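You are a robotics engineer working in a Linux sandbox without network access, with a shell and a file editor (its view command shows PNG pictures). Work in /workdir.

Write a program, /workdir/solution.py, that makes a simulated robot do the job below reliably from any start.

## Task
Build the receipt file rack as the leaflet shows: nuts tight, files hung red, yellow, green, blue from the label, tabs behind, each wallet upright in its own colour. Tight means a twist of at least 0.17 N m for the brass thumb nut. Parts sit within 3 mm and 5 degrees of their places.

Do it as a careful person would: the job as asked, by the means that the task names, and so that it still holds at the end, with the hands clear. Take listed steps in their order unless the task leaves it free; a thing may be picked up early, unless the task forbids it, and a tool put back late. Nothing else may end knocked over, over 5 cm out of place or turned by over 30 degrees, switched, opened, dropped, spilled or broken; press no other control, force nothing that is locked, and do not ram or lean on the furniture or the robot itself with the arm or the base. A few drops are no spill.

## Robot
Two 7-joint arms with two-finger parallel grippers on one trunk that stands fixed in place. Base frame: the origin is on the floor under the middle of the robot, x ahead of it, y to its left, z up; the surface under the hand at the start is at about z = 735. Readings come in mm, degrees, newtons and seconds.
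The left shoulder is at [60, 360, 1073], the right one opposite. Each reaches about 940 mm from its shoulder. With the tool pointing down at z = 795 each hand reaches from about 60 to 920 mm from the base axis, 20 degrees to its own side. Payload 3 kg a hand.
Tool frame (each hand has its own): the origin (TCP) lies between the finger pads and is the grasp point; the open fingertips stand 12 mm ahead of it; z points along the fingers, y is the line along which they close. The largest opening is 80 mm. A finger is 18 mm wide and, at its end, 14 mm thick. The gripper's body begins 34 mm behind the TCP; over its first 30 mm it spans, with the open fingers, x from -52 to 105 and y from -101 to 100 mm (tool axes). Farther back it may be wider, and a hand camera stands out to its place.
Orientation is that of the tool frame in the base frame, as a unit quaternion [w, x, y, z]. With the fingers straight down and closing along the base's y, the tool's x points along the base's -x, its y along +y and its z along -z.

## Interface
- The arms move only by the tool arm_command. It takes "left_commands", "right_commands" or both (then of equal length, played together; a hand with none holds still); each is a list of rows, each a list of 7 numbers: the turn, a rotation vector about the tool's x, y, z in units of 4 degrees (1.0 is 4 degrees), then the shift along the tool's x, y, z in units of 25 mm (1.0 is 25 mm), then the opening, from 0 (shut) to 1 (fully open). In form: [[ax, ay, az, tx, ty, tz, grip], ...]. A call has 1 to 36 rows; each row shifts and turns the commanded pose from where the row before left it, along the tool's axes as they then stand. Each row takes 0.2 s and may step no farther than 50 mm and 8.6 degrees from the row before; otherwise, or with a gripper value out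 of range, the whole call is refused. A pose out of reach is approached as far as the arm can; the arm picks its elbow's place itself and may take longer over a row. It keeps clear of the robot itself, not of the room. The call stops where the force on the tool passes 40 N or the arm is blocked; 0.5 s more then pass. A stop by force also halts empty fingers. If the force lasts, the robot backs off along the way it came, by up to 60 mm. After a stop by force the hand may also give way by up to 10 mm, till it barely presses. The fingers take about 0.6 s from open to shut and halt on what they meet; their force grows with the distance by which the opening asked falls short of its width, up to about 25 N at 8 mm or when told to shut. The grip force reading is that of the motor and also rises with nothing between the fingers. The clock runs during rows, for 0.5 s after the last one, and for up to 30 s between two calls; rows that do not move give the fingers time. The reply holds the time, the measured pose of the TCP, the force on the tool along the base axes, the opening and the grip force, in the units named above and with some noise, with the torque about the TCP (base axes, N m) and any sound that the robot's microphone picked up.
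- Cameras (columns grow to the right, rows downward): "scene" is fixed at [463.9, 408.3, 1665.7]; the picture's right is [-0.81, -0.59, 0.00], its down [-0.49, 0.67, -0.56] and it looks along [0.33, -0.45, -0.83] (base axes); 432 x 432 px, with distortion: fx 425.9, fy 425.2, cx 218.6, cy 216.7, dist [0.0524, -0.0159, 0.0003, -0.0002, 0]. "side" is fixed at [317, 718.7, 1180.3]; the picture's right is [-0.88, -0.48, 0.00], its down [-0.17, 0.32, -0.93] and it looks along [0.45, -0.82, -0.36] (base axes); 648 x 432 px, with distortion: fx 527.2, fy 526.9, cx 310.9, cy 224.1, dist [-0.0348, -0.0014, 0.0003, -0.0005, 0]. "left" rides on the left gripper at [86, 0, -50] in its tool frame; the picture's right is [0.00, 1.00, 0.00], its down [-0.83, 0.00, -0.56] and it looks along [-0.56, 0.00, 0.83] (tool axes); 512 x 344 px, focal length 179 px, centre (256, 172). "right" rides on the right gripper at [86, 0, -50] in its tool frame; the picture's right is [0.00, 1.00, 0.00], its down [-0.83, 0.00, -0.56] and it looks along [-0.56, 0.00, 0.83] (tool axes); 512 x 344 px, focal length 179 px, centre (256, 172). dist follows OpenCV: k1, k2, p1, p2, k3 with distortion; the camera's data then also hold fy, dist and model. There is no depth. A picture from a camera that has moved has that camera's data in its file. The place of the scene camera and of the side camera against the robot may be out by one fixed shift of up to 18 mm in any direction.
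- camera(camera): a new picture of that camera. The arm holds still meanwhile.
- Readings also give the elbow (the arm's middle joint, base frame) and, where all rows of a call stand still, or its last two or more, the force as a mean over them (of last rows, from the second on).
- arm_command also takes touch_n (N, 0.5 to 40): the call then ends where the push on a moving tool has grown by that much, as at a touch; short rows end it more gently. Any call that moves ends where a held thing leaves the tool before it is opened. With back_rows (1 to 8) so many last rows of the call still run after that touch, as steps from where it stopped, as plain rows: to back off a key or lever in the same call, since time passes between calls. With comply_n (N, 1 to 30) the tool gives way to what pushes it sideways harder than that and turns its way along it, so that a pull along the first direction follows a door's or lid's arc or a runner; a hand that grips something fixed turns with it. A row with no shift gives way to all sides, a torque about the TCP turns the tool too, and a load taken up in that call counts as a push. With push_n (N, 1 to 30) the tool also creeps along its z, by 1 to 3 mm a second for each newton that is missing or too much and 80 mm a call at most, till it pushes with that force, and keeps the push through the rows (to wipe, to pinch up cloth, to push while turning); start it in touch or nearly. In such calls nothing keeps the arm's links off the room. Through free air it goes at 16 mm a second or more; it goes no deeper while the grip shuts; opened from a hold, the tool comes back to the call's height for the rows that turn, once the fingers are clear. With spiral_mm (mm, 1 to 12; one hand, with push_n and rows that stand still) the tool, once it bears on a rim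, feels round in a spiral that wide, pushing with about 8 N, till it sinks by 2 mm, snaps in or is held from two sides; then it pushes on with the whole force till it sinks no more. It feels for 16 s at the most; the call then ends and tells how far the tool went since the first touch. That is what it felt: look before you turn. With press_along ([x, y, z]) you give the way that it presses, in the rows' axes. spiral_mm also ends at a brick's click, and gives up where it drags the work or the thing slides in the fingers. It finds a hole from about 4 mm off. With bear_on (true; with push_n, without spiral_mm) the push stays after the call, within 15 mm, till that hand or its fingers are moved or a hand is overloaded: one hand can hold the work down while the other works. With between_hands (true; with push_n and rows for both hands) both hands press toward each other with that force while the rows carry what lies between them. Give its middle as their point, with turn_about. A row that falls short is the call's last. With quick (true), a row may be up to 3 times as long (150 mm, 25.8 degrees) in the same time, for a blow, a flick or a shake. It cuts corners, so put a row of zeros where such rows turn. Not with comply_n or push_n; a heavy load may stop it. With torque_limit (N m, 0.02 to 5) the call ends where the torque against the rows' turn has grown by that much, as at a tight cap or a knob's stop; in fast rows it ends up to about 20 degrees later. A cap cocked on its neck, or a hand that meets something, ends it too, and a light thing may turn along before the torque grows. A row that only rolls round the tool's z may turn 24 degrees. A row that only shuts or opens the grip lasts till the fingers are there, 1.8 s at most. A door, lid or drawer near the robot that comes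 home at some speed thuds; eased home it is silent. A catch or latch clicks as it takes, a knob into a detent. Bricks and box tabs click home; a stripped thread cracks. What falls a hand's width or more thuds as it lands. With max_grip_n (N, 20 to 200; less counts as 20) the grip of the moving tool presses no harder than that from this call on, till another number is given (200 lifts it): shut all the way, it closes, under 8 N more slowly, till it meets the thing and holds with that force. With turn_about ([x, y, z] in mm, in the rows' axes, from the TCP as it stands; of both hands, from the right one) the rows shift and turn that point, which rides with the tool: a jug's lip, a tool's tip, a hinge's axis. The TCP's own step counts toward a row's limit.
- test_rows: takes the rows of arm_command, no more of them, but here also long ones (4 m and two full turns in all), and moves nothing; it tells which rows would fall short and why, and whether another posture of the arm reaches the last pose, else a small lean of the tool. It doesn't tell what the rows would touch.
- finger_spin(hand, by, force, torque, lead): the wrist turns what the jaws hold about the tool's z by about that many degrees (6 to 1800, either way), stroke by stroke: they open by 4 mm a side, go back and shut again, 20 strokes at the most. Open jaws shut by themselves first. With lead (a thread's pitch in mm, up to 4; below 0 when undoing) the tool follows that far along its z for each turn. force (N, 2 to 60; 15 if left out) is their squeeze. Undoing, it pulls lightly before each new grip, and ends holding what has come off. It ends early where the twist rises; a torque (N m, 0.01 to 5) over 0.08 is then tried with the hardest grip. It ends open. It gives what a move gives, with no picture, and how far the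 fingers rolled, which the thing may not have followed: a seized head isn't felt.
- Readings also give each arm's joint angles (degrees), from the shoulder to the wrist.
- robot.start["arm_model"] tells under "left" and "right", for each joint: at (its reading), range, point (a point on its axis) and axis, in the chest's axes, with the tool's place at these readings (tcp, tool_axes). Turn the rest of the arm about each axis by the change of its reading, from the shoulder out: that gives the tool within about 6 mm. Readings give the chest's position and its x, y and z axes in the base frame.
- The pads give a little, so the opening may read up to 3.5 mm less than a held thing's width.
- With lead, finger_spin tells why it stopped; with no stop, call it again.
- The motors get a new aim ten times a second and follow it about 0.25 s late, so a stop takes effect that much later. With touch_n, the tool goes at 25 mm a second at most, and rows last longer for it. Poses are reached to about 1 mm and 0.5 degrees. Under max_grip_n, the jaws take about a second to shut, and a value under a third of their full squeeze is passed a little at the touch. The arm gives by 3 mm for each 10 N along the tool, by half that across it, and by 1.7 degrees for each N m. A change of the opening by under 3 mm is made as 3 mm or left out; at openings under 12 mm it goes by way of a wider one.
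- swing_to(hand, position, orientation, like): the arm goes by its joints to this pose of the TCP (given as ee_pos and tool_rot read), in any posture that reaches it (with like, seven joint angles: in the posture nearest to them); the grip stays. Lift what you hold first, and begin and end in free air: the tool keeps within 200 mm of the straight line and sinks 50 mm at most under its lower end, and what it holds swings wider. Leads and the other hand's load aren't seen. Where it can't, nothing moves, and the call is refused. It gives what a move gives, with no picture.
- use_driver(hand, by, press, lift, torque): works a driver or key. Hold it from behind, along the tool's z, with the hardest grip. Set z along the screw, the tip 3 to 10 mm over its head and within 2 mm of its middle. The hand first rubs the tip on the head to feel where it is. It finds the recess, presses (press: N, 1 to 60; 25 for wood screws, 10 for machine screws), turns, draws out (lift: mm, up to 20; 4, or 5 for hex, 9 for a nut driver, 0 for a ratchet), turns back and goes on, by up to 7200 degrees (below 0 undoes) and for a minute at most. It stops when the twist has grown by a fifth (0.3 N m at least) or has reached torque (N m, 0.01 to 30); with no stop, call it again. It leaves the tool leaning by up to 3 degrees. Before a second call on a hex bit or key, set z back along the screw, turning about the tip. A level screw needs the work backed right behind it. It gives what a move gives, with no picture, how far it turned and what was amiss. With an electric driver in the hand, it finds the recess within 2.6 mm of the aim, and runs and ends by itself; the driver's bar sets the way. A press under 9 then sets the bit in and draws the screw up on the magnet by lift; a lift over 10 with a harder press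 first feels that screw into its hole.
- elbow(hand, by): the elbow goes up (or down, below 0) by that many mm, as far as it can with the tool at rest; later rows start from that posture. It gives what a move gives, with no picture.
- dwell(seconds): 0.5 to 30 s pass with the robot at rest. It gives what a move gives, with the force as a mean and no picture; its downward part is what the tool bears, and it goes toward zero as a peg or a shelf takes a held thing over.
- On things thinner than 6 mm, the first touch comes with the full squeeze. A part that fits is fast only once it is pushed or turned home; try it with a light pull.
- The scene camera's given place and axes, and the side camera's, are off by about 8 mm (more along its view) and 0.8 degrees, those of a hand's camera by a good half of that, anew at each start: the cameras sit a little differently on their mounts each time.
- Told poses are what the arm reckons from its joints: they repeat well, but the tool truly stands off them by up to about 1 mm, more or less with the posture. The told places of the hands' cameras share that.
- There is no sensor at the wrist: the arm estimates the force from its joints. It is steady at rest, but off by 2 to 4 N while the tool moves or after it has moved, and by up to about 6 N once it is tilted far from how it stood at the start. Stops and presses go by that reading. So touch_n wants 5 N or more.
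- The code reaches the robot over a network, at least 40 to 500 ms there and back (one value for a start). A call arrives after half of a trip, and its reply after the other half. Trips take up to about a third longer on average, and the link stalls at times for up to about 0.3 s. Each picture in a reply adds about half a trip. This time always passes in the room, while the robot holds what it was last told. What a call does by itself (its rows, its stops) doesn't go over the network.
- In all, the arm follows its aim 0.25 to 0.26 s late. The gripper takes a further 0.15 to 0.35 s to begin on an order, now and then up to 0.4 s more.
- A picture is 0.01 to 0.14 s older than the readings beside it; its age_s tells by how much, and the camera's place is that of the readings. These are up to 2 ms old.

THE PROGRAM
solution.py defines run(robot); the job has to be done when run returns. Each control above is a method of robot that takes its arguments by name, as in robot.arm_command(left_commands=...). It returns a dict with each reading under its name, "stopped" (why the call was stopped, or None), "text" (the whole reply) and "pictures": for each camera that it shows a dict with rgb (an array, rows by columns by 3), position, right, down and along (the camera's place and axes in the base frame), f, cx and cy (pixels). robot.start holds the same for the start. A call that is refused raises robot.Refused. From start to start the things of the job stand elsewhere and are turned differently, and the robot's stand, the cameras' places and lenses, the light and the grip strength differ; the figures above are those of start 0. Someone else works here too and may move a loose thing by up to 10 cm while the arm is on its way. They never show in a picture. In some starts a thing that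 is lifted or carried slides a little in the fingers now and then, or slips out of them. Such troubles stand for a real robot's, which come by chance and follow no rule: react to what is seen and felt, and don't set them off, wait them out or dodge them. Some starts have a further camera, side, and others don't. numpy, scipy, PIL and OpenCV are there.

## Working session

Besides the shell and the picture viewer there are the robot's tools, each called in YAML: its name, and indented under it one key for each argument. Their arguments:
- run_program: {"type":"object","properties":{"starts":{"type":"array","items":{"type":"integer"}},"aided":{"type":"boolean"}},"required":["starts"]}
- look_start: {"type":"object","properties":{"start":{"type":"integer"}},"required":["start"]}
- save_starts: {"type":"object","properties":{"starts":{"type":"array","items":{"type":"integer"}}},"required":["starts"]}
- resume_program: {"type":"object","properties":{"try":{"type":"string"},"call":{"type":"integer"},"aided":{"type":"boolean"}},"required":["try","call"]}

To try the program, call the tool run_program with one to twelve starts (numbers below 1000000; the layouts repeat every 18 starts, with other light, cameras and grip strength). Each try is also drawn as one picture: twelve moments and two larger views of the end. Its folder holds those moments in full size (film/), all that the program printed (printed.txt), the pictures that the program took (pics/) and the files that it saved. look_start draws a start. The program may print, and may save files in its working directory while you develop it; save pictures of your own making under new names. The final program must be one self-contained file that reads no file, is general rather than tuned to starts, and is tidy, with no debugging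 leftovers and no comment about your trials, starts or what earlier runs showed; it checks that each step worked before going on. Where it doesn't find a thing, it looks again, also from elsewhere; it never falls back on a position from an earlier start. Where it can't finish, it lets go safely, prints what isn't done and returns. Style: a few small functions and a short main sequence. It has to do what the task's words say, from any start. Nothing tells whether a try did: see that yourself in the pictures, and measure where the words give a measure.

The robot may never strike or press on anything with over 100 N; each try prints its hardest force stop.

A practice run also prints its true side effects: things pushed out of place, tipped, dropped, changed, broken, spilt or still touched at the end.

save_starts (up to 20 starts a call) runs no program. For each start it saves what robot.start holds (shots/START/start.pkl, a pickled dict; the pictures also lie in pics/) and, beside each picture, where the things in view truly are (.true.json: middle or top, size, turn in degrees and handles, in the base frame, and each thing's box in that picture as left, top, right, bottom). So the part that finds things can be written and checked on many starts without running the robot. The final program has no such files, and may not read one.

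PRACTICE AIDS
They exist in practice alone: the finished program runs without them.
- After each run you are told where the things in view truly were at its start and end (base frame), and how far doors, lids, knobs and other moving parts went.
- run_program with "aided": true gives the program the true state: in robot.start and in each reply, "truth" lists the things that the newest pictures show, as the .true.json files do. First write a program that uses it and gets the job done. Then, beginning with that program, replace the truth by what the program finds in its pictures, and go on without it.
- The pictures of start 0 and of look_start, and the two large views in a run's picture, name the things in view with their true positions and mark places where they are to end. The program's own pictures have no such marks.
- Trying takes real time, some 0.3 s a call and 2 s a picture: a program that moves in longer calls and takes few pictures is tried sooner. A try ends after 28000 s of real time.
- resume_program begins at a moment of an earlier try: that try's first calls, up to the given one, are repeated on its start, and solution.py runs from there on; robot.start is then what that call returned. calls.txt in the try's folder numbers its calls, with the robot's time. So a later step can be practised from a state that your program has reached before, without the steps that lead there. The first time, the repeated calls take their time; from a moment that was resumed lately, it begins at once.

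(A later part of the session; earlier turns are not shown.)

```bash
cd /workdir && cat src/30_job.py src/40_weight.py src/50_posts.py src/55_rails.py
```

```text
# ---------------------------------------------------------------- finding and handling parts

class Job:
    """The two arms and what is known of the parts."""

    def __init__(self, robot):
        self.robot, self.left, self.right = robot, Arm(self, robot, "left"), Arm(self, robot, "right")
        self.base = self.kit = None                     # the base's pose now and at first
        self.stock, self.fitted = [], []                # (part, pose): in the room, and on the base
        self.part = self.origin = self.loose = None     # the part in work, where it was kept and where it is

    def use(self, arm):
        """Clears the middle for one arm."""
        park(self.left if arm is self.right else self.right)
        if abs(arm.joints[0]) > 70:
            park(arm)
        return arm

    def elbow_room(self, arm):
        """How far the elbow may swing out before the arm comes near the wall on the right."""
        return arm.elbow[1] - (-420 if self.kit is None else self.kit[1, 3] - 480)

    def others(self):
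        """All parts but the one in work, with their poses."""
        return [(BASE, self.base), *self.stock, *((part, self.base @ T) for part, T in self.fitted)]


def park(arm):
    home = hand(480, arm.side * 350, 1040)
    if distance(arm.aim, home) > 60:
        arm.move(raised(arm.aim, 1000), moved(home, (100, -50 * arm.side, 20)))
    if distance(arm.aim, home) > 5 or abs(arm.joints[0]) > 25:
        arm.swing(home)


def reachable(arm, choices, tool=lambda T: T):
    """The first choice that the arm reaches with ease, or else the last."""
    return next((choice for choice in choices if arm.slack(tool(choice)) > 5), choices[-1])


def locate(view, part, guess, ranges):
    """The pose of a part that stands on a level surface near a guess, or None."""
    T, full = search(view, part, guess, ranges)
    edges = part.edges(T, view)
    x, share = fit([view], lambda x, _: placed(edges, T @ pose(x[0], x[1], 0, x[2])), (3, 3, 3), (3, 2, 1.5))
    T = T @ pose(x[0], x[1], 0, x[2])
    note("locate", part.name, view.call, six(T)[:4], full, share)  #dev
    return T if min(full, share) > .4 and full + share > 1.1 else None


def seek(arm, part, guess, ranges, stand):
    """Looks for a part from a stand and, if need be, from beside it."""
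    for aside in ((0, 0, 0), (-30, 50, 30), (-30, -50, 30)):
        arm.move(moved(stand, aside))
        T = locate(arm.look(), part, guess, ranges)
        if T is not None:
            return T
    raise Trouble(f"the {part.name} is not in sight")


def grasp(job, arm, T, grip, rise=20., thickness=None):
    """Comes down on the part with the hand at grip in the part's frame, and takes hold."""
    job.loose = T
    arm.move(moved(T @ grip, (0, 0, rise)), within=1.5)
    if arm.feel(T @ grip, 6, 5):
        raise Trouble(f"the fingers came down on the {job.part.name}")
    arm.shut(thickness or job.part.thickness, grip)


def holding_at(arm, T):
    """The tool pose that puts the held part at T."""
    return T @ inv(arm.load)


def sight(job, arm):
    """Measures how the held part sits in the fingers; it may have slid down and turned since it was taken."""
    def refined(T, spans, slack=1.):
        edges = part.edges(T, view)
        x, share = fit([view], lambda x, _: placed(edges, T @ pivot @ pose(*x) @ inv(pivot)),
                       (along / 4, 1, slack * min(down, 10) / 3, .3, slack * pitch / 4, 1), spans)
        return share + .06 * (slack < 1), T @ pivot @ pose(*x) @ inv(pivot)

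    view, part, T, pivot = arm.look(), job.part, arm.tool @ arm.load, pose(*at(inv(arm.load)))
    along, down, pitch = part.play
    found, _ = search(view, part, T @ pose(z=-.45 * down), [(along, 1), FIX, (.63 * down, 1), FIX, (pitch, 1)], pivot)
    share, T = max(refined(T, (3, 2, 2), .2), refined(T, (10, 6, 3, 2)), refined(T, (4, 3, 2)),
                   refined(found, (3, 2, 2)), key=lambda fit: fit[0])
    note("sight", part.name, view.call, six(inv(arm.tool @ arm.load) @ T), share)  #dev
    if share < .4:
        raise Trouble(f"the {part.name} cannot be made out in the fingers")
    arm.load = inv(arm.tool) @ T
    view.blocks.append((part.shape, T))
    return view


def probe(arm, point, pitch=15.):
    """Lowers the shut fingertips on a point and tells by how much the surface lies higher."""
    touch = hand(*point + (0, 0, 12 * np.cos(np.radians(pitch)) + 9 * np.sin(np.radians(pitch))), 0, pitch)
    arm.grip = 0.
    arm.move(raised(touch, arm.aim[2, 3]), moved(touch, (0, 0, 14)), within=1.5)
    if not arm.feel(moved(touch, (0, 0, -9)), 5, 2):
        raise Trouble("a part is not where it was seen")
    return arm.tool[2, 3] - touch[2, 3]


def drag(arm, top, by, force):
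    """Slides a flat part along under the shut fingertips."""
    probe(arm, top, 25)
    arm.press(arm.aim, force)
    arm.press(moved(arm.aim, by), force)
    arm.glide(moved(arm.aim, (0, 0, 10)), moved(arm.aim, (0, 0, 120)))


# ---------------------------------------------------------------- keeping clear

HAND = np.array([block((-28, 28), (-103, 103), (-100, -35)), block((-55, -26), (-20, 20), (-100, -32)),
                 block((26, 107), (-22, 22), (-80, -43)), block((-55, 55), (-55, 55), (-260, -100))])


def hand_blocks(tool, opening):
    """Boxes round the body, the camera, the wrist and the fingers."""
    fingers = [block((-10, 10), side * (opening / 2 + vec(0, thick)), zs) for side in (1, -1)
               for thick, zs in ((14.5, (-8, 12.5)), (20, (-20, -8)), (28, (-37, -20)))]
    return apply(tool, [*HAND, *fingers])


def obstacles(job):
    return np.array([*apply(job.kit, FURNITURE), *(apply(T, part.bulk) for part, T in job.others())])


def collide(ones, others):
    """Whether any of some boxes overlaps any of some others."""
    a, b = np.broadcast_arrays(ones.reshape(-1, 1, 8, 3), others.reshape(1, -1, 8, 3))
    first, second = (corners[:, :, [1, 3, 4]] - corners[:, :, :1] for corners in (a, b))
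    crossed = np.cross(first[:, :, :, None], second[:, :, None]).reshape(*a.shape[:2], 9, 3)
    a, b = (corners @ np.concatenate([first, second, crossed], 2).swapaxes(2, 3) for corners in (a, b))
    return not np.all(np.any((a.min(2) > b.max(2)) | (b.min(2) > a.max(2)), -1))


def off_wall(job, tool):
    """By how much the forearm keeps off the wall on the right."""
    return (at(tool) - 207 * tool[:3, 2])[1] - job.kit[1, 3] + 480


def fits(job, arm, tool, opening, things):
    """Whether the arm can hold the hand at a pose without touching the things."""
    heading = np.degrees(np.arctan2(*(at(tool) - arm.shoulder)[1::-1]))
    return (arm.slack(tool) > 3 and -150 < arm.side * (yaw_of(tool @ DOWN) - heading) < 112 and tool[0, 2] < .6
            and arm.side * tool[1, 3] > -180 and off_wall(job, tool) > 0
            and not collide(hand_blocks(tool, opening), things))


def route(job, arm, start, end, opening, things, load=None):
    """The two corners of the lowest way up, across and down for the hand and its load, or None."""
    def clear(tool, load):
        return fits(job, arm, tool, opening, things) and (
            load is None or not collide(apply(moved(tool @ load, (0, 0, -10)), job.part.bulk), things))

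    for height in np.arange(min(start[2, 3], end[2, 3]), 1120, 25):
        up, down = (raised(T, max(height, T[2, 3] + 22)) for T in (start, end))
        if not (clear(end, None) and clear(down, None)):
            return None
        if all(clear(blend(up, down, share), load) for share in np.linspace(0, 1, 30)):
            return up, down


# ---------------------------------------------------------------- the base and the stock

def calibrate(job, arm):
    """Finds the base and, from several views of it, how the hand camera sits on its mount."""
    arm.grip = 80.
    job.use(arm).move(raised(arm.aim, 1000), hand(580, arm.side * 20, 1060))
    arm.white = arm.white * arm.look().grey(vec(650, 0, MAT) + grid((70, 4), (500, 4), FIX))
    base = job.base
    if base is None:
        base = seek(arm, BASE, pose(780, 0, MAT + 22), [(150, 10), (200, 10), FIX, (30, 6), FIX], arm.aim)
    views = []
    for x, y, z, yaw, pitch in ((-120, 50, 200, 0, 0), (-80, 90, 200, -90, 0), (-130, 30, 210, 45, 0),
                                (-60, 20, 200, 0, 35), (-90, 20, 95, 0, 10)):
        arm.move(hand(*at(base) + (x, arm.side * y, z), arm.side * yaw, pitch))
        views.append(arm.look())

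    def model(x, view):
        view.remount(x[:6])
        return placed(BASE_EDGES, moved(base @ pose(*x[6:10]), x[10:].reshape(-1, 3)[views.index(view)]))

    x, share = fit(views, model, (5, 5, 5, .5, .5, .5, 20, 20, .7, 5) + 15 * (.3,), (12, 8, 5, 3, 2, 2))
    note("calibrate", x[:10], share)  #dev
    if share < .6:
        job.base = None
        raise Trouble("the pictures of the base do not agree")
    seen = base @ pose(*x[6:10])
    if job.base is None or np.linalg.norm(x[6:8]) > 4:
        job.base = moved(seen, (0, 0, -x[8]))
    if job.kit is None:
        job.kit = job.base
    arm.mount, arm.bias = x[:6], at(seen) - at(job.base)
    arm.aim = moved(arm.aim, -arm.bias)


def find_base(job, view, doubt=10.):
    """Corrects the base's pose from a view."""
    def refined(T):
        x, share = fit([view], lambda x, _: placed(BASE_EDGES, T @ pose(*x)),
                       (doubt, doubt, .05, doubt / 2), (min(8, 2 * doubt), 4, 3, 2, 2))
        note("base", view.call, six(T @ pose(*x))[:4], share)  #dev
        return T @ pose(*x), share

    view.blocks += [(part.shape, job.base @ T) for part, T in job.fitted]
    base, share = refined(job.base)
    if share < .5:
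        base, share = refined(search(view, BASE, job.base, [(100, 5), (100, 5), FIX, (20, 4), FIX])[0])
    if share < .5:
        raise Trouble("the base is not in sight")
    job.base = base


def draw_base(job):
    """Pulls the base up to the rests of the rails, which brings its rear within reach."""
    arm = job.use(job.left if job.base[1, 3] > 0 else job.right)
    arm.grip = 80.
    for _ in range(3):
        arm.move(raised(arm.aim, MAT + 132), job.base @ hand(-70, 0, 110, 0, 10))
        find_base(job, arm.look())
        if job.base[0, 3] < job.kit[0, 3] - 20:
            return
        inside = job.base @ hand(*POCKET + (-6, 0, 5), 0, 18)
        arm.move(moved(inside, (0, 0, 20)))
        if arm.feel(inside):
            continue
        arm.feel(shifted_to(inside, job.kit[0, 3] - 19, inside[1, 3]), 20)
        job.base = moved(job.base, (min(0, arm.tool[0, 3] - inside[0, 3] + 12.5), 0, 0))
        arm.move(moved(arm.aim, (4, 0, 0)), moved(arm.aim, (4, 0, 30)))
    raise Trouble("the base does not come forward")


def take_stock(job):
    """Notes where the posts and the rails are kept, and finds each file and each wallet by its colour."""
    job.stock = [*((POST, job.kit @ pose(x, -182, POST_TOP - 6)) for x in (-80, -25, 30, 85)),
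                 *((RAIL, job.kit @ pose(x, 0, -8, 90)) for x in (-190, -143))]
    for arm, parts, row in ((job.left, FILES, pose(0, 300, 103)), (job.right, WALLETS, pose(0, -320, 114))):
        stand = job.kit @ row @ hand(-100, 0, 130, 0, 10)
        job.use(arm).move(raised(arm.aim, 1000), stand)
        for part in parts.values():
            job.stock.append((part, seek(arm, part, job.kit @ row, [(100, 5), (200, 4), FIX, (20, 5), FIX], stand)))


# ---------------------------------------------------------------- weight

WEIGHT_GRIP = hand(-8, 0, -2, 0, 22)


def take_weight(job, arm):
    """Picks the weight up, after sliding it out from where the wallets or the wall hinder the arm."""
    arm.grip = 80.
    T = seek(arm, WEIGHT, job.loose, [(130, 6), (220, 6), FIX, (90, 9), FIX], hand(560, job.loose[1, 3], 1000))
    for _ in range(5):
        T = T if abs(yaw_of(T) + 15) < 90 else T @ pose(yaw=180)
        tool = T @ WEIGHT_GRIP
        by = vec(min(0, job.kit[0, 3] - 87 - apply(tool, HAND[:3, 0])[..., 0].max()), max(0, 25 - off_wall(job, tool)), 0)
        hindered = np.linalg.norm(by) > 3
        if hindered:
            arm.move(hand(*at(T) + (-20, 0, 130), 0, 15))
        else:
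            arm.move(moved(tool, (0, 0, 160)), moved(tool, (0, 0, 90)))
        seen = seek(arm, WEIGHT, T, [(110, 5), (110, 5), FIX, (90, 9), FIX], arm.aim)
        if distance(seen, T) > 12 or abs(yaw_of(inv(T) @ seen)) > 8:
            arm.move(raised(arm.aim, 930))
        elif hindered:
            drag(arm, at(seen), by + 4 * unit(by), 18)
            seen, arm.grip = moved(seen, by), 80.
        else:
            return grasp(job, arm, seen, WEIGHT_GRIP)
        T = seen
    raise Trouble("the weight cannot be got at")


def carry_weight(job, arm, seat):
    """Goes round the posts, over the rails, to just above the pocket."""
    lane = job.kit @ pose(-205, -40, 70)
    arm.glide(raised(arm.aim, lane[2, 3] - 33), step=15)
    arm.glide(shifted_to(arm.aim, lane[0, 3], arm.aim[1, 3]), shifted_to(arm.aim, *at(lane)[:2]),
              shifted_to(holding_at(arm, moved(seat, (0, 0, 36))), lane[0, 3], lane[1, 3] + 60), step=25)


def lower_weight(job, arm):
    """Dips one corner of the held weight into the pocket, nests it there, and levels the rest."""
    def corner(x, y, z, pitch, tip):
        return holding_at(arm, job.base @ pose(*POCKET + (x - 25.7, y - 65.7, z), 0, pitch)
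                          @ pose(0, 0, 0, 90, tip) @ pose(65, -25, 30))

    for _ in range(3):
        arm.move(corner(3, 4, 20, 8, 3), corner(3, 4, 7, 8, 3), step=25)
        sight(job, arm)
        arm.move(corner(3, 4, 5, 8, 3), within=1.5)
        if not arm.feel(corner(3, 4, -4, 8, 3)):
            arm.glide(corner(3, -1, -4, 8, 3), corner(3, -.5, -4, 8, 0), corner(-.7, -.5, -4, 8, 0), step=2, turn=1)
            pitch = reachable(arm, (2, 3, 4, 5, 6, 7, 8), lambda pitch: corner(0, 0, -11, pitch, 0))
            arm.feel(corner(-.3, 0, -10.5, pitch, 0), 8, 1)
            arm.open(64)
            return arm.move(moved(arm.aim, (0, 0, 40)))
    raise Trouble("the weight does not go into its pocket")


def set_weight(job):
    arm = job.use(job.right)
    arm.grip = 80.
    arm.move(raised(arm.aim, 950), job.base @ hand(-70, 0, 130, 0, 10))
    find_base(job, arm.look())
    seat = pose(*POCKET + (0, 0, 14), 90)
    if distance(job.loose, job.base @ seat) > 8:
        arm.move(hand(560, job.base[1, 3] - 100, 1000))
        take_weight(job, arm)
        carry_weight(job, arm, job.base @ seat)
        lower_weight(job, arm)
    arm.move(job.base @ hand(*at(seat) + (-15, 0, 50), 0, 20))
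    high = probe(arm, apply(job.base, at(seat) - (5, 0, 0)), 20)
    note("weight high", high)  #dev
    arm.glide(moved(arm.aim, (0, 0, 40)))
    if abs(high) > 2.5:
        raise Trouble("the weight does not lie flat in its pocket")
    return seat


# ---------------------------------------------------------------- posts

POST_GRIP = hand(0, 0, -11, 0, 28)


def take_post(job, arm):
    """Takes the standing post, whose lowest part may be hidden, and lifts it clear."""
    T, arm.grip = job.loose, 40.
    job.use(arm).move(raised(arm.aim, 950), raised(moved(T @ POST_GRIP, (-35, 0, 0)), 950))
    arm.move(moved(T @ POST_GRIP, (-35, 0, 10)))
    view = arm.look()
    edges = POST.edges(T, view)[:-4]
    x, share = fit([view], lambda x, _: placed(edges, T @ pose(x[0], x[1], 0, 0, x[2], x[3])),
                   (1.5, 4, .4, .4), (6, 4, 3, 2))
    note("post", view.call, x, share)  #dev
    if share < .45:
        raise Trouble("no post stands where one was expected")
    arm.move(T @ pose(x[0], x[1]) @ POST_GRIP, within=1.2)
    arm.shut(POST.thickness, POST_GRIP)
    arm.glide(moved(arm.aim, (0, 0, 18)), step=5)
    arm.glide(raised(arm.aim, MAT + 188))


def plant_post(job, arm, socket):
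    def above(height):
        return holding_at(arm, job.base @ pose(*socket + (0, 0, 152 + height)))

    arm.move(above(25), step=30)
    for _ in range(3):
        find_base(job, sight(job, arm), 2)
        arm.move(above(3), within=1)
        if arm.feel(above(-14), 5, 2):
            arm.press(arm.aim, 10, spiral_mm=3)
        arm.press(arm.aim, 15)
        rest = arm.tool[2, 3] - above(-16)[2, 3]
        note("post rest", rest)  #dev
        if abs(rest) < 7:
            arm.open(34)
            job.loose = job.base @ pose(*socket + (0, 0, POST_TOP))
            return arm.glide(moved(arm.aim, (-10, 0, 55)))
        arm.move(above(25))
    raise Trouble("a post does not go into its socket")


def set_post(job, socket):
    """The far left socket is out of the right arm's reach, so its post goes by way of the near one."""
    if socket is FAR_LEFT and job.loose[1, 3] < job.base[1, 3] + 40:
        take_post(job, job.right)
        plant_post(job, job.right, NEAR_LEFT)
    arm = job.left if socket[1] > 0 and job.loose[1, 3] >= job.base[1, 3] + 40 else job.right
    take_post(job, arm)
    plant_post(job, arm, socket)
    return pose(*socket + (0, 0, POST_TOP))


# ---------------------------------------------------------------- rails

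RAIL_GRIP = hand(0, 0, 0)


def take_rail(job, arm):
    """Takes the rail off its rests, after sliding it away from the base if need be."""
    T, clear = pose(*at(job.loose), yaw_of(job.kit) - 90 * arm.side), job.base[0, 3] - 144
    for _ in range(3):
        arm.grip = 26.
        arm.move(raised(arm.aim, 980), raised(T @ RAIL_GRIP, 980))
        T = seek(arm, RAIL, T, [(30, 3), (21, 3), FIX, (12, 3), FIX], T @ hand(0, 0, 110))
        if T[0, 3] < clear + 6:
            grasp(job, arm, T, RAIL_GRIP)
            arm.glide(moved(arm.aim, (0, 0, 12)), step=6)
            return arm.glide(moved(arm.aim, (0, 0, 190)), step=30)
        arm.move(hand(*at(T) + (-50, 0, 210), -90 * arm.side), hand(*at(T) + (-40, 0, 210), 0, 25),
                 hand(*at(T) + (-40, 0, 60), 0, 25))
        drag(arm, at(T), X * (clear - T[0, 3]), 6)
        T = job.loose = shifted_to(T, clear, T[1, 3])
    raise Trouble("a rail cannot be got at")


def set_rail(job, arm):
    seat = pose(0, 106 * arm.side, RAIL_TOP)

    def above(height):
        return holding_at(arm, job.base @ moved(seat, (0, 0, height)))

    take_rail(job, job.use(arm))
    arm.move(above(50), above(19))
    for _ in range(3):
        find_base(job, sight(job, arm), 2)
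        arm.move(above(16), within=1)
        if arm.feel(above(1), 5, 2):
            arm.press(arm.aim, 10, spiral_mm=2)
        arm.press(arm.aim, 10)
        rest = arm.tool[2, 3] - max(above(0)[2, 3], job.base[2, 3] + RAIL_TOP)
        note("rail rest", rest)  #dev
        if rest < 2:
            arm.open(30)
            arm.glide(moved(arm.aim, (0, 0, 40)))
            return seat
        arm.move(above(19))
    raise Trouble("a rail does not go over its studs")
```

```bash
cd /workdir && cat src/60_nuts.py src/70_files.py src/80_wallets.py src/90_main.py
```

```text
# ---------------------------------------------------------------- nuts

THREAD = 6.2                    # length of the thread that a nut runs down, at 1 mm a turn
LEAN = 25.                      # pitch of the hand with which the far nuts are within reach
HANDOVER = pose(-170, 0, -8)    # a place between the rests that both arms reach


def nut_grip(yaw=0., pitch=LEAN):
    return hand(0, 0, 2.5, yaw, pitch)


def take_nut(job, arm, ranges):
    """Takes a nut from the mat, with the fingers turned so that they miss its neighbours, and lifts it."""
    def crowding(yaw):
        tips = apply(pose(*at(T), yaw), np.vstack([grid((10, 2), (7, 2), FIX) + y * Y for y in (-23, 23)]))
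        return (arm.view.pick(brass, tips).mean() + abs(yaw) / 2000
                + (not fits(job, arm, pose(*at(T), yaw) @ nut_grip(), arm.grip, obstacles(job))))

    arm.grip, T = 29., job.loose
    job.use(arm).move(raised(arm.aim, 960), hand(590, T[1, 3], 960))
    T = seek(arm, NUT, pose(*at(T)), ranges, hand(590, T[1, 3], 930))
    T = seek(arm, NUT, T, [(10, 2), (10, 2), FIX, FIX, FIX], moved(T @ nut_grip(), (-25, 0, 55)))
    brass = arm.view.likeness("brass")
    note("crowd", vec(*map(crowding, range(-50, 51, 10))))  #dev
    grasp(job, arm, pose(*at(T), min(range(-50, 51, 10), key=crowding)), nut_grip())
    arm.glide(moved(arm.aim, (0, 0, 20)), hand(job.kit[0, 3] - 190, T[1, 3], MAT + 45, 0, LEAN), step=25)


def fetch_nut(job, arm, socket):
    """The nuts lie on the left; for the right arm, the left one puts one down between the rests.

    A nut is carried round the open files, not over them.
    """
    place, carrier = job.kit @ HANDOVER, job.left
    if arm is job.left or distance(job.loose, place) > 30:
        take_nut(job, carrier, [(40, 4), (130, 4), FIX, FIX, FIX])
    if carrier.holding and arm is job.right:
        carrier.glide(holding_at(carrier, moved(place, (0, 0, 28))), holding_at(carrier, moved(place, (0, 0, 10))), step=25)
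        carrier.feel(holding_at(carrier, moved(place, (0, 0, -3))))
        carrier.open(36)
    if arm is job.right:
        take_nut(job, arm, [(20, 4), (20, 4), FIX, FIX, FIX])
    before = shifted_to(arm.aim, arm.aim[0, 3], apply(job.base, socket)[1])
    arm.glide(before, raised(before, 960), step=30)


def wrench(job, arm, socket, height, share, pitch):
    """The hand on a nut at that height, at a share from 1 to -1 of the widest stroke that it reaches."""
    point = apply(job.base, socket + (0, 0, height))
    heading = np.degrees(np.arctan2(*(point - arm.shoulder)[1::-1]))
    swing = reachable(arm, range(60 if pitch else 90, 19, -2), lambda swing: pose(*point) @ nut_grip(heading + swing, pitch))
    return pose(*point) @ nut_grip(heading + share * swing, pitch)


def stroke(arm, end, back):
    """Grips, turns to the end pose, lets go and turns back; all about the upright through the nut."""
    rows, turn = [], 8.5 if end[2, 2] > -.99 else 20
    for grip, target in ((0., arm.aim), (0., end), (0., end), (32., end), (32., back)):
        arm.grip = grip
        rows += arm.rows([target], turn=turn)
    arm.part_with()
    if arm.send(rows):
        raise Trouble("the hand met something while it turned a nut")


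def nut_height(job, arm, socket, height):
    """Measures how high a nut stands on its stud."""
    view = arm.look()
    T, full = search(view, NUT, pose(*apply(job.base, socket + (0, 0, height)), yaw_of(arm.tool)),
                     [FIX, (2, 1), (6, 1), FIX, FIX])
    edges = NUT.edges(T, view)
    x, share = fit([view], lambda x, _: placed(edges, T @ pose(*x)), (.08, 1, 1), (3, 2, 1.5))
    note("nut", view.call, at(inv(job.base) @ T @ pose(*x)) - socket, full, share)  #dev
    if full < .6 or share < .4:
        raise Trouble("the nut is not on its stud")
    return at(inv(job.base) @ T @ pose(*x))[2]


def twist(arm):
    """Turns the nut on in small steps, and measures the most that it holds against the fingers."""
    arm.shut(NUT.thickness, nut_grip())
    arm.holding, readings = False, []
    for _ in range(8):
        arm.glide(about(at(arm.aim), -5 * Z) @ arm.aim)
        readings.append(arm.torque @ arm.tool[:3, 2])
    arm.open(32)
    note("twist", vec(*readings), arm.torque @ arm.tool[:3, 2])  #dev
    return (arm.torque @ arm.tool[:3, 2] - min(readings)) / -arm.tool[2, 2]


def start_nut(job, arm, socket):
    """Sets the held nut on its stud and gives it a first turn."""
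    def hold(height, share):
        return moved(wrench(job, arm, socket, NUT_TOP + THREAD + height, share, LEAN), (0, 0, slid))

    slid = 0
    arm.move(hold(35, 0), hold(14, 0))
    find_base(job, sight(job, arm), 2)
    slid = at(inv(arm.load) @ inv(nut_grip()))[2]
    arm.move(hold(5, .8), within=1)
    arm.feel(hold(-4, .8), 5, 2)
    note("nut on", at(inv(job.base) @ arm.tool @ arm.load) - socket, slid)  #dev
    stroke(arm, hold(-.5, -1), hold(0, 0))


def tighten(job, arm, socket):
    """Runs a nut down its stud, till it sits on the rail and holds the twist."""
    height, pitch = NUT_TOP + THREAD, LEAN if socket[0] > 0 else 0

    def hold(share):
        return wrench(job, arm, socket, height, share, pitch)

    for _ in range(12):
        arm.move(wrench(job, arm, socket, height, 0, LEAN))
        height = max(NUT_TOP, nut_height(job, arm, socket, height))
        arm.move(hold(1), within=1.5)
        if height < NUT_TOP + .7:
            for _ in range(2):
                stroke(arm, hold(-1), hold(1))
            if twist(arm) > .24:
                return arm.move(moved(arm.aim, (0, 0, 30)), hand(*at(arm.aim) + (-60, 0, 60), 0, 15))
        for _ in range(7):
            if height > NUT_TOP + .2:
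                height -= (yaw_of(hold(1)) - yaw_of(hold(-1))) / 360
                stroke(arm, hold(-1), hold(1))
    raise Trouble("a nut does not become tight")


def set_nut(job, socket):
    arm, seat = job.left if socket[1] > 0 else job.right, pose(*socket + (0, 0, NUT_TOP))
    if distance(job.loose, job.base @ seat) > 12:
        fetch_nut(job, arm, socket)
        start_nut(job, arm, socket)
    else:
        arm.grip = 32.
        job.use(arm).move(raised(arm.aim, 980), wrench(job, arm, socket, NUT_TOP + 50, 0, LEAN))
    tighten(job, arm, socket)
    return seat


# ---------------------------------------------------------------- files

def hung(x):
    return pose(x, 0, FILE_TOP, -90)


def find_in_row(job, arm):
    """Has a close look at the file or wallet that is next."""
    stand = pose(*at(job.loose)) @ hand(-60, 0, 70, 0, 15)
    arm.move(raised(arm.aim, 1000), raised(stand, 1000))
    return seek(arm, job.part, job.loose, [(30, 3), (30, 3), FIX, (21, 3), FIX], stand)


def take_file(job, arm):
    """Pinches the file's rear wall; the foremost file, which has no room behind it, by its front wall."""
    arm.grip = 13.
    T, grip = find_in_row(job, arm), hand(-15, -14 if job.part is FILES["red"] else 14, -3, 0, 10)
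    arm.move(raised(T @ grip, arm.aim[2, 3]))
    grasp(job, arm, T, grip, 38, 2)
    arm.glide(moved(arm.aim, (0, 0, 15)), step=8)
    arm.glide(moved(arm.aim, (0, 0, 188)), step=25)


def over(job, arm, seat, height):
    """The tool pose that holds a part above its seat; its top leans toward the robot if the reach asks for that."""
    T = job.base @ moved(seat, (0, 0, height))
    foot = apply(T, job.part.shape[1].mean(0))
    return reachable(arm, [holding_at(arm, about(foot, -lean * Y) @ T) for lean in np.arange(0, 12, .5)])


def hang_file(job, arm, seat):
    arm.move(over(job, arm, seat, 157), step=25, turn=6)
    sight(job, arm)
    arm.move(over(job, arm, seat, 152), within=1.5)
    if arm.feel(over(job, arm, seat, 80), 5, 5) or arm.feel(over(job, arm, seat, 10), 5, 5):
        raise Trouble("a file does not go in between the rails")
    arm.move(arm.aim, within=1)
    arm.feel(over(job, arm, seat, -4), 5, 2)
    note("hang", six(inv(job.base) @ arm.tool @ arm.load))  #dev
    arm.open(10)
    arm.move(moved(arm.aim, (0, 0, 45)))


def see_filed(job, arm, guess):
    """The pose, on the base, of the file or wallet that is about at a guess."""
    arm.move(raised(arm.aim, 975), job.base @ hand(guess[0, 3] - 20, 0, FILE_TOP + 65, 0, 33))
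    view = arm.look()
    T, full = search(view, job.part, job.base @ guess, [(4, 2), (16, 2), FIX, (4, 2), FIX])
    edges = job.part.edges(T, view)
    error, share = fit([view], lambda x, _: placed(edges, T @ pose(*x)), (2, 2, .05, 2, 1, .3), (3, 2, 1.5))
    note("file", view.call, six(inv(job.base) @ T @ pose(*error)), full, share)  #dev
    if full < .6 or share < .4:
        raise Trouble(f"the {job.part.name} does not hang on the rails")
    return inv(job.base) @ T @ pose(*error)


def push_file(job, arm, start, end):
    """Slides a hung file back along the rails with the tips of the open fingers."""
    def touching(x):
        return job.base @ hand(x - 30, 0, FILE_TOP - 1, 0, 30)

    arm.grip = 80.
    arm.move(moved(touching(start - 10), (0, 0, 50)), touching(start - 10), within=1.5)
    arm.feel(touching(end), 8, 4)
    job.loose = job.base @ hung(at(inv(job.base) @ arm.tool)[0] + 30)
    arm.glide(touching(end - 12))


def set_file(job):
    """Hangs the file at the front, where the arm reaches, and pushes it back to its place."""
    arm, place, beyond = job.use(job.left), PLACES[job.part.colour], 1.
    arm.move(raised(arm.aim, 1000), job.base @ hand(-90, 0, 230, 0, 15))
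    find_base(job, arm.look())
    if job.loose[2, 3] < job.base[2, 3] + FILE_TOP - 20:
        take_file(job, arm)
        hang_file(job, arm, hung(min(place, -45)))
    for _ in range(4):
        T = see_filed(job, arm, hung(at(inv(job.base) @ job.loose)[0]))
        if T[0, 3] > place - 1.3:
            return T
        push_file(job, arm, T[0, 3], place + beyond)
        beyond += 1
    raise Trouble(f"the {job.part.name} does not slide to its place")


# ---------------------------------------------------------------- wallets

WALLET_GRIP = hand(-65, 0, 0, 0, 35)


def take_wallet(job, arm):
    arm.grip = 28.
    T = find_in_row(job, arm)
    arm.move(raised(T @ WALLET_GRIP, arm.aim[2, 3]))
    grasp(job, arm, T, WALLET_GRIP, 25)
    arm.glide(moved(arm.aim, (0, 0, 20)), step=8)
    arm.glide(moved(arm.aim, (0, 0, 195)), step=25)


def file_wallet(job, arm, seat, clear):
    """Lowers the held wallet into its file, till the fingertips are just above a height."""
    start = over(job, arm, seat, 165)
    arm.move(moved(start, (-40, -50, 0)), start, step=25, turn=6)
    sight(job, arm)
    arm.move(over(job, arm, seat, 150), within=1.5)
    end = max(0, job.base[2, 3] + clear + 16.5 - over(job, arm, seat, 0)[2, 3])
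    for height in np.linspace(150, end, 5)[1:]:
        if arm.feel(over(job, arm, seat, height), 5, 5):
            raise Trouble("a wallet does not go into its file")
    arm.move(arm.aim, within=.8)
    note("wallet", six(inv(job.base @ seat) @ arm.tool @ arm.load))  #dev
    arm.open(18)
    arm.move(moved(arm.aim, (0, 0, 45)))


def set_wallet(job):
    arm, colour = job.use(job.right), job.part.colour
    place = next(T for part, T in job.fitted if part is FILES[colour])
    seat = pose(*at(place)[:2], WALLET_TOP, 90)
    take_wallet(job, arm)
    file_wallet(job, arm, seat, FILE_TOP + 22 * (colour == "blue"))
    arm.move(job.base @ hand(seat[0, 3] - 20, 0, FILE_TOP + 75, 0, 33))  #dev
    note("filed", arm.look().call)  #dev
    return seat


# ---------------------------------------------------------------- the job

def steps(job):
    """The leaflet's steps: what each is called, the part that it fits, its function and that one's arguments."""
    return [("checking the left camera", None, calibrate, job.left),
            ("checking the right camera", None, calibrate, job.right),
            ("drawing the base forward", None, draw_base),
            ("finding the parts", None, take_stock),
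            ("the weight", WEIGHT, set_weight),
            ("the far left post", POST, set_post, FAR_LEFT),
            ("the near left post", POST, set_post, NEAR_LEFT),
            ("the near right post", POST, set_post, NEAR_RIGHT),
            ("the far right post", POST, set_post, FAR_RIGHT),
            ("the right rail", RAIL, set_rail, job.right),
            ("the left rail", RAIL, set_rail, job.left),
            ("the far left nut", NUT, set_nut, FAR_LEFT),
            ("the near left nut", NUT, set_nut, NEAR_LEFT),
            ("the far right nut", NUT, set_nut, FAR_RIGHT),
            ("the near right nut", NUT, set_nut, NEAR_RIGHT),
            *((f"the {part.name}", part, set_file) for part in FILES.values()),
            *((f"the {part.name}", part, set_wallet) for part in WALLETS.values())]


def issue(job, part):
    """Takes the next part of a kind off the stock; the weight and the nuts lie loose before the rows."""
    kept = [index for index, (other, _) in enumerate(job.stock) if other is part]
    if kept:
        return job.stock.pop(kept[0])[1]
    return job.kit @ (pose(-150, -330, 8) if part is WEIGHT else pose(-170, 290, -8))


def attempt(job, name, part, step, *arguments):
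    """Does a step, several times over if need be, and tells whether it worked."""
    job.part = part
    job.origin = job.loose = None if part is None else issue(job, part)
    for turn in range(7):
        try:
            if turn:
                recover(job, turn - 1)
            seat = step(job, *arguments)
            job.fitted += [(part, seat)] * (part is not None)
            return True
        except (Trouble, job.robot.Refused) as trouble:
            print(f"{name}: {trouble}")
            report(job)  #dev
    return False


def withdraw(job):
    """Lets go of what is held and takes both hands away."""
    for arm in (job.left, job.right):
        for _ in range(3):
            try:
                arm.aim = arm.tool
                if arm.holding:
                    put_back(job, arm)
                park(arm)
                break
            except (Trouble, job.robot.Refused) as trouble:
                print(f"withdrawing the {arm.name} arm: {trouble}")


def run(robot):
    job = Job(robot)
    todo = steps(job)
    while todo and attempt(job, *todo[0]):
        todo.pop(0)
    withdraw(job)
    print("Not done: " + ", ".join(step[0] for step in todo) if todo else "The rack is built.")
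```

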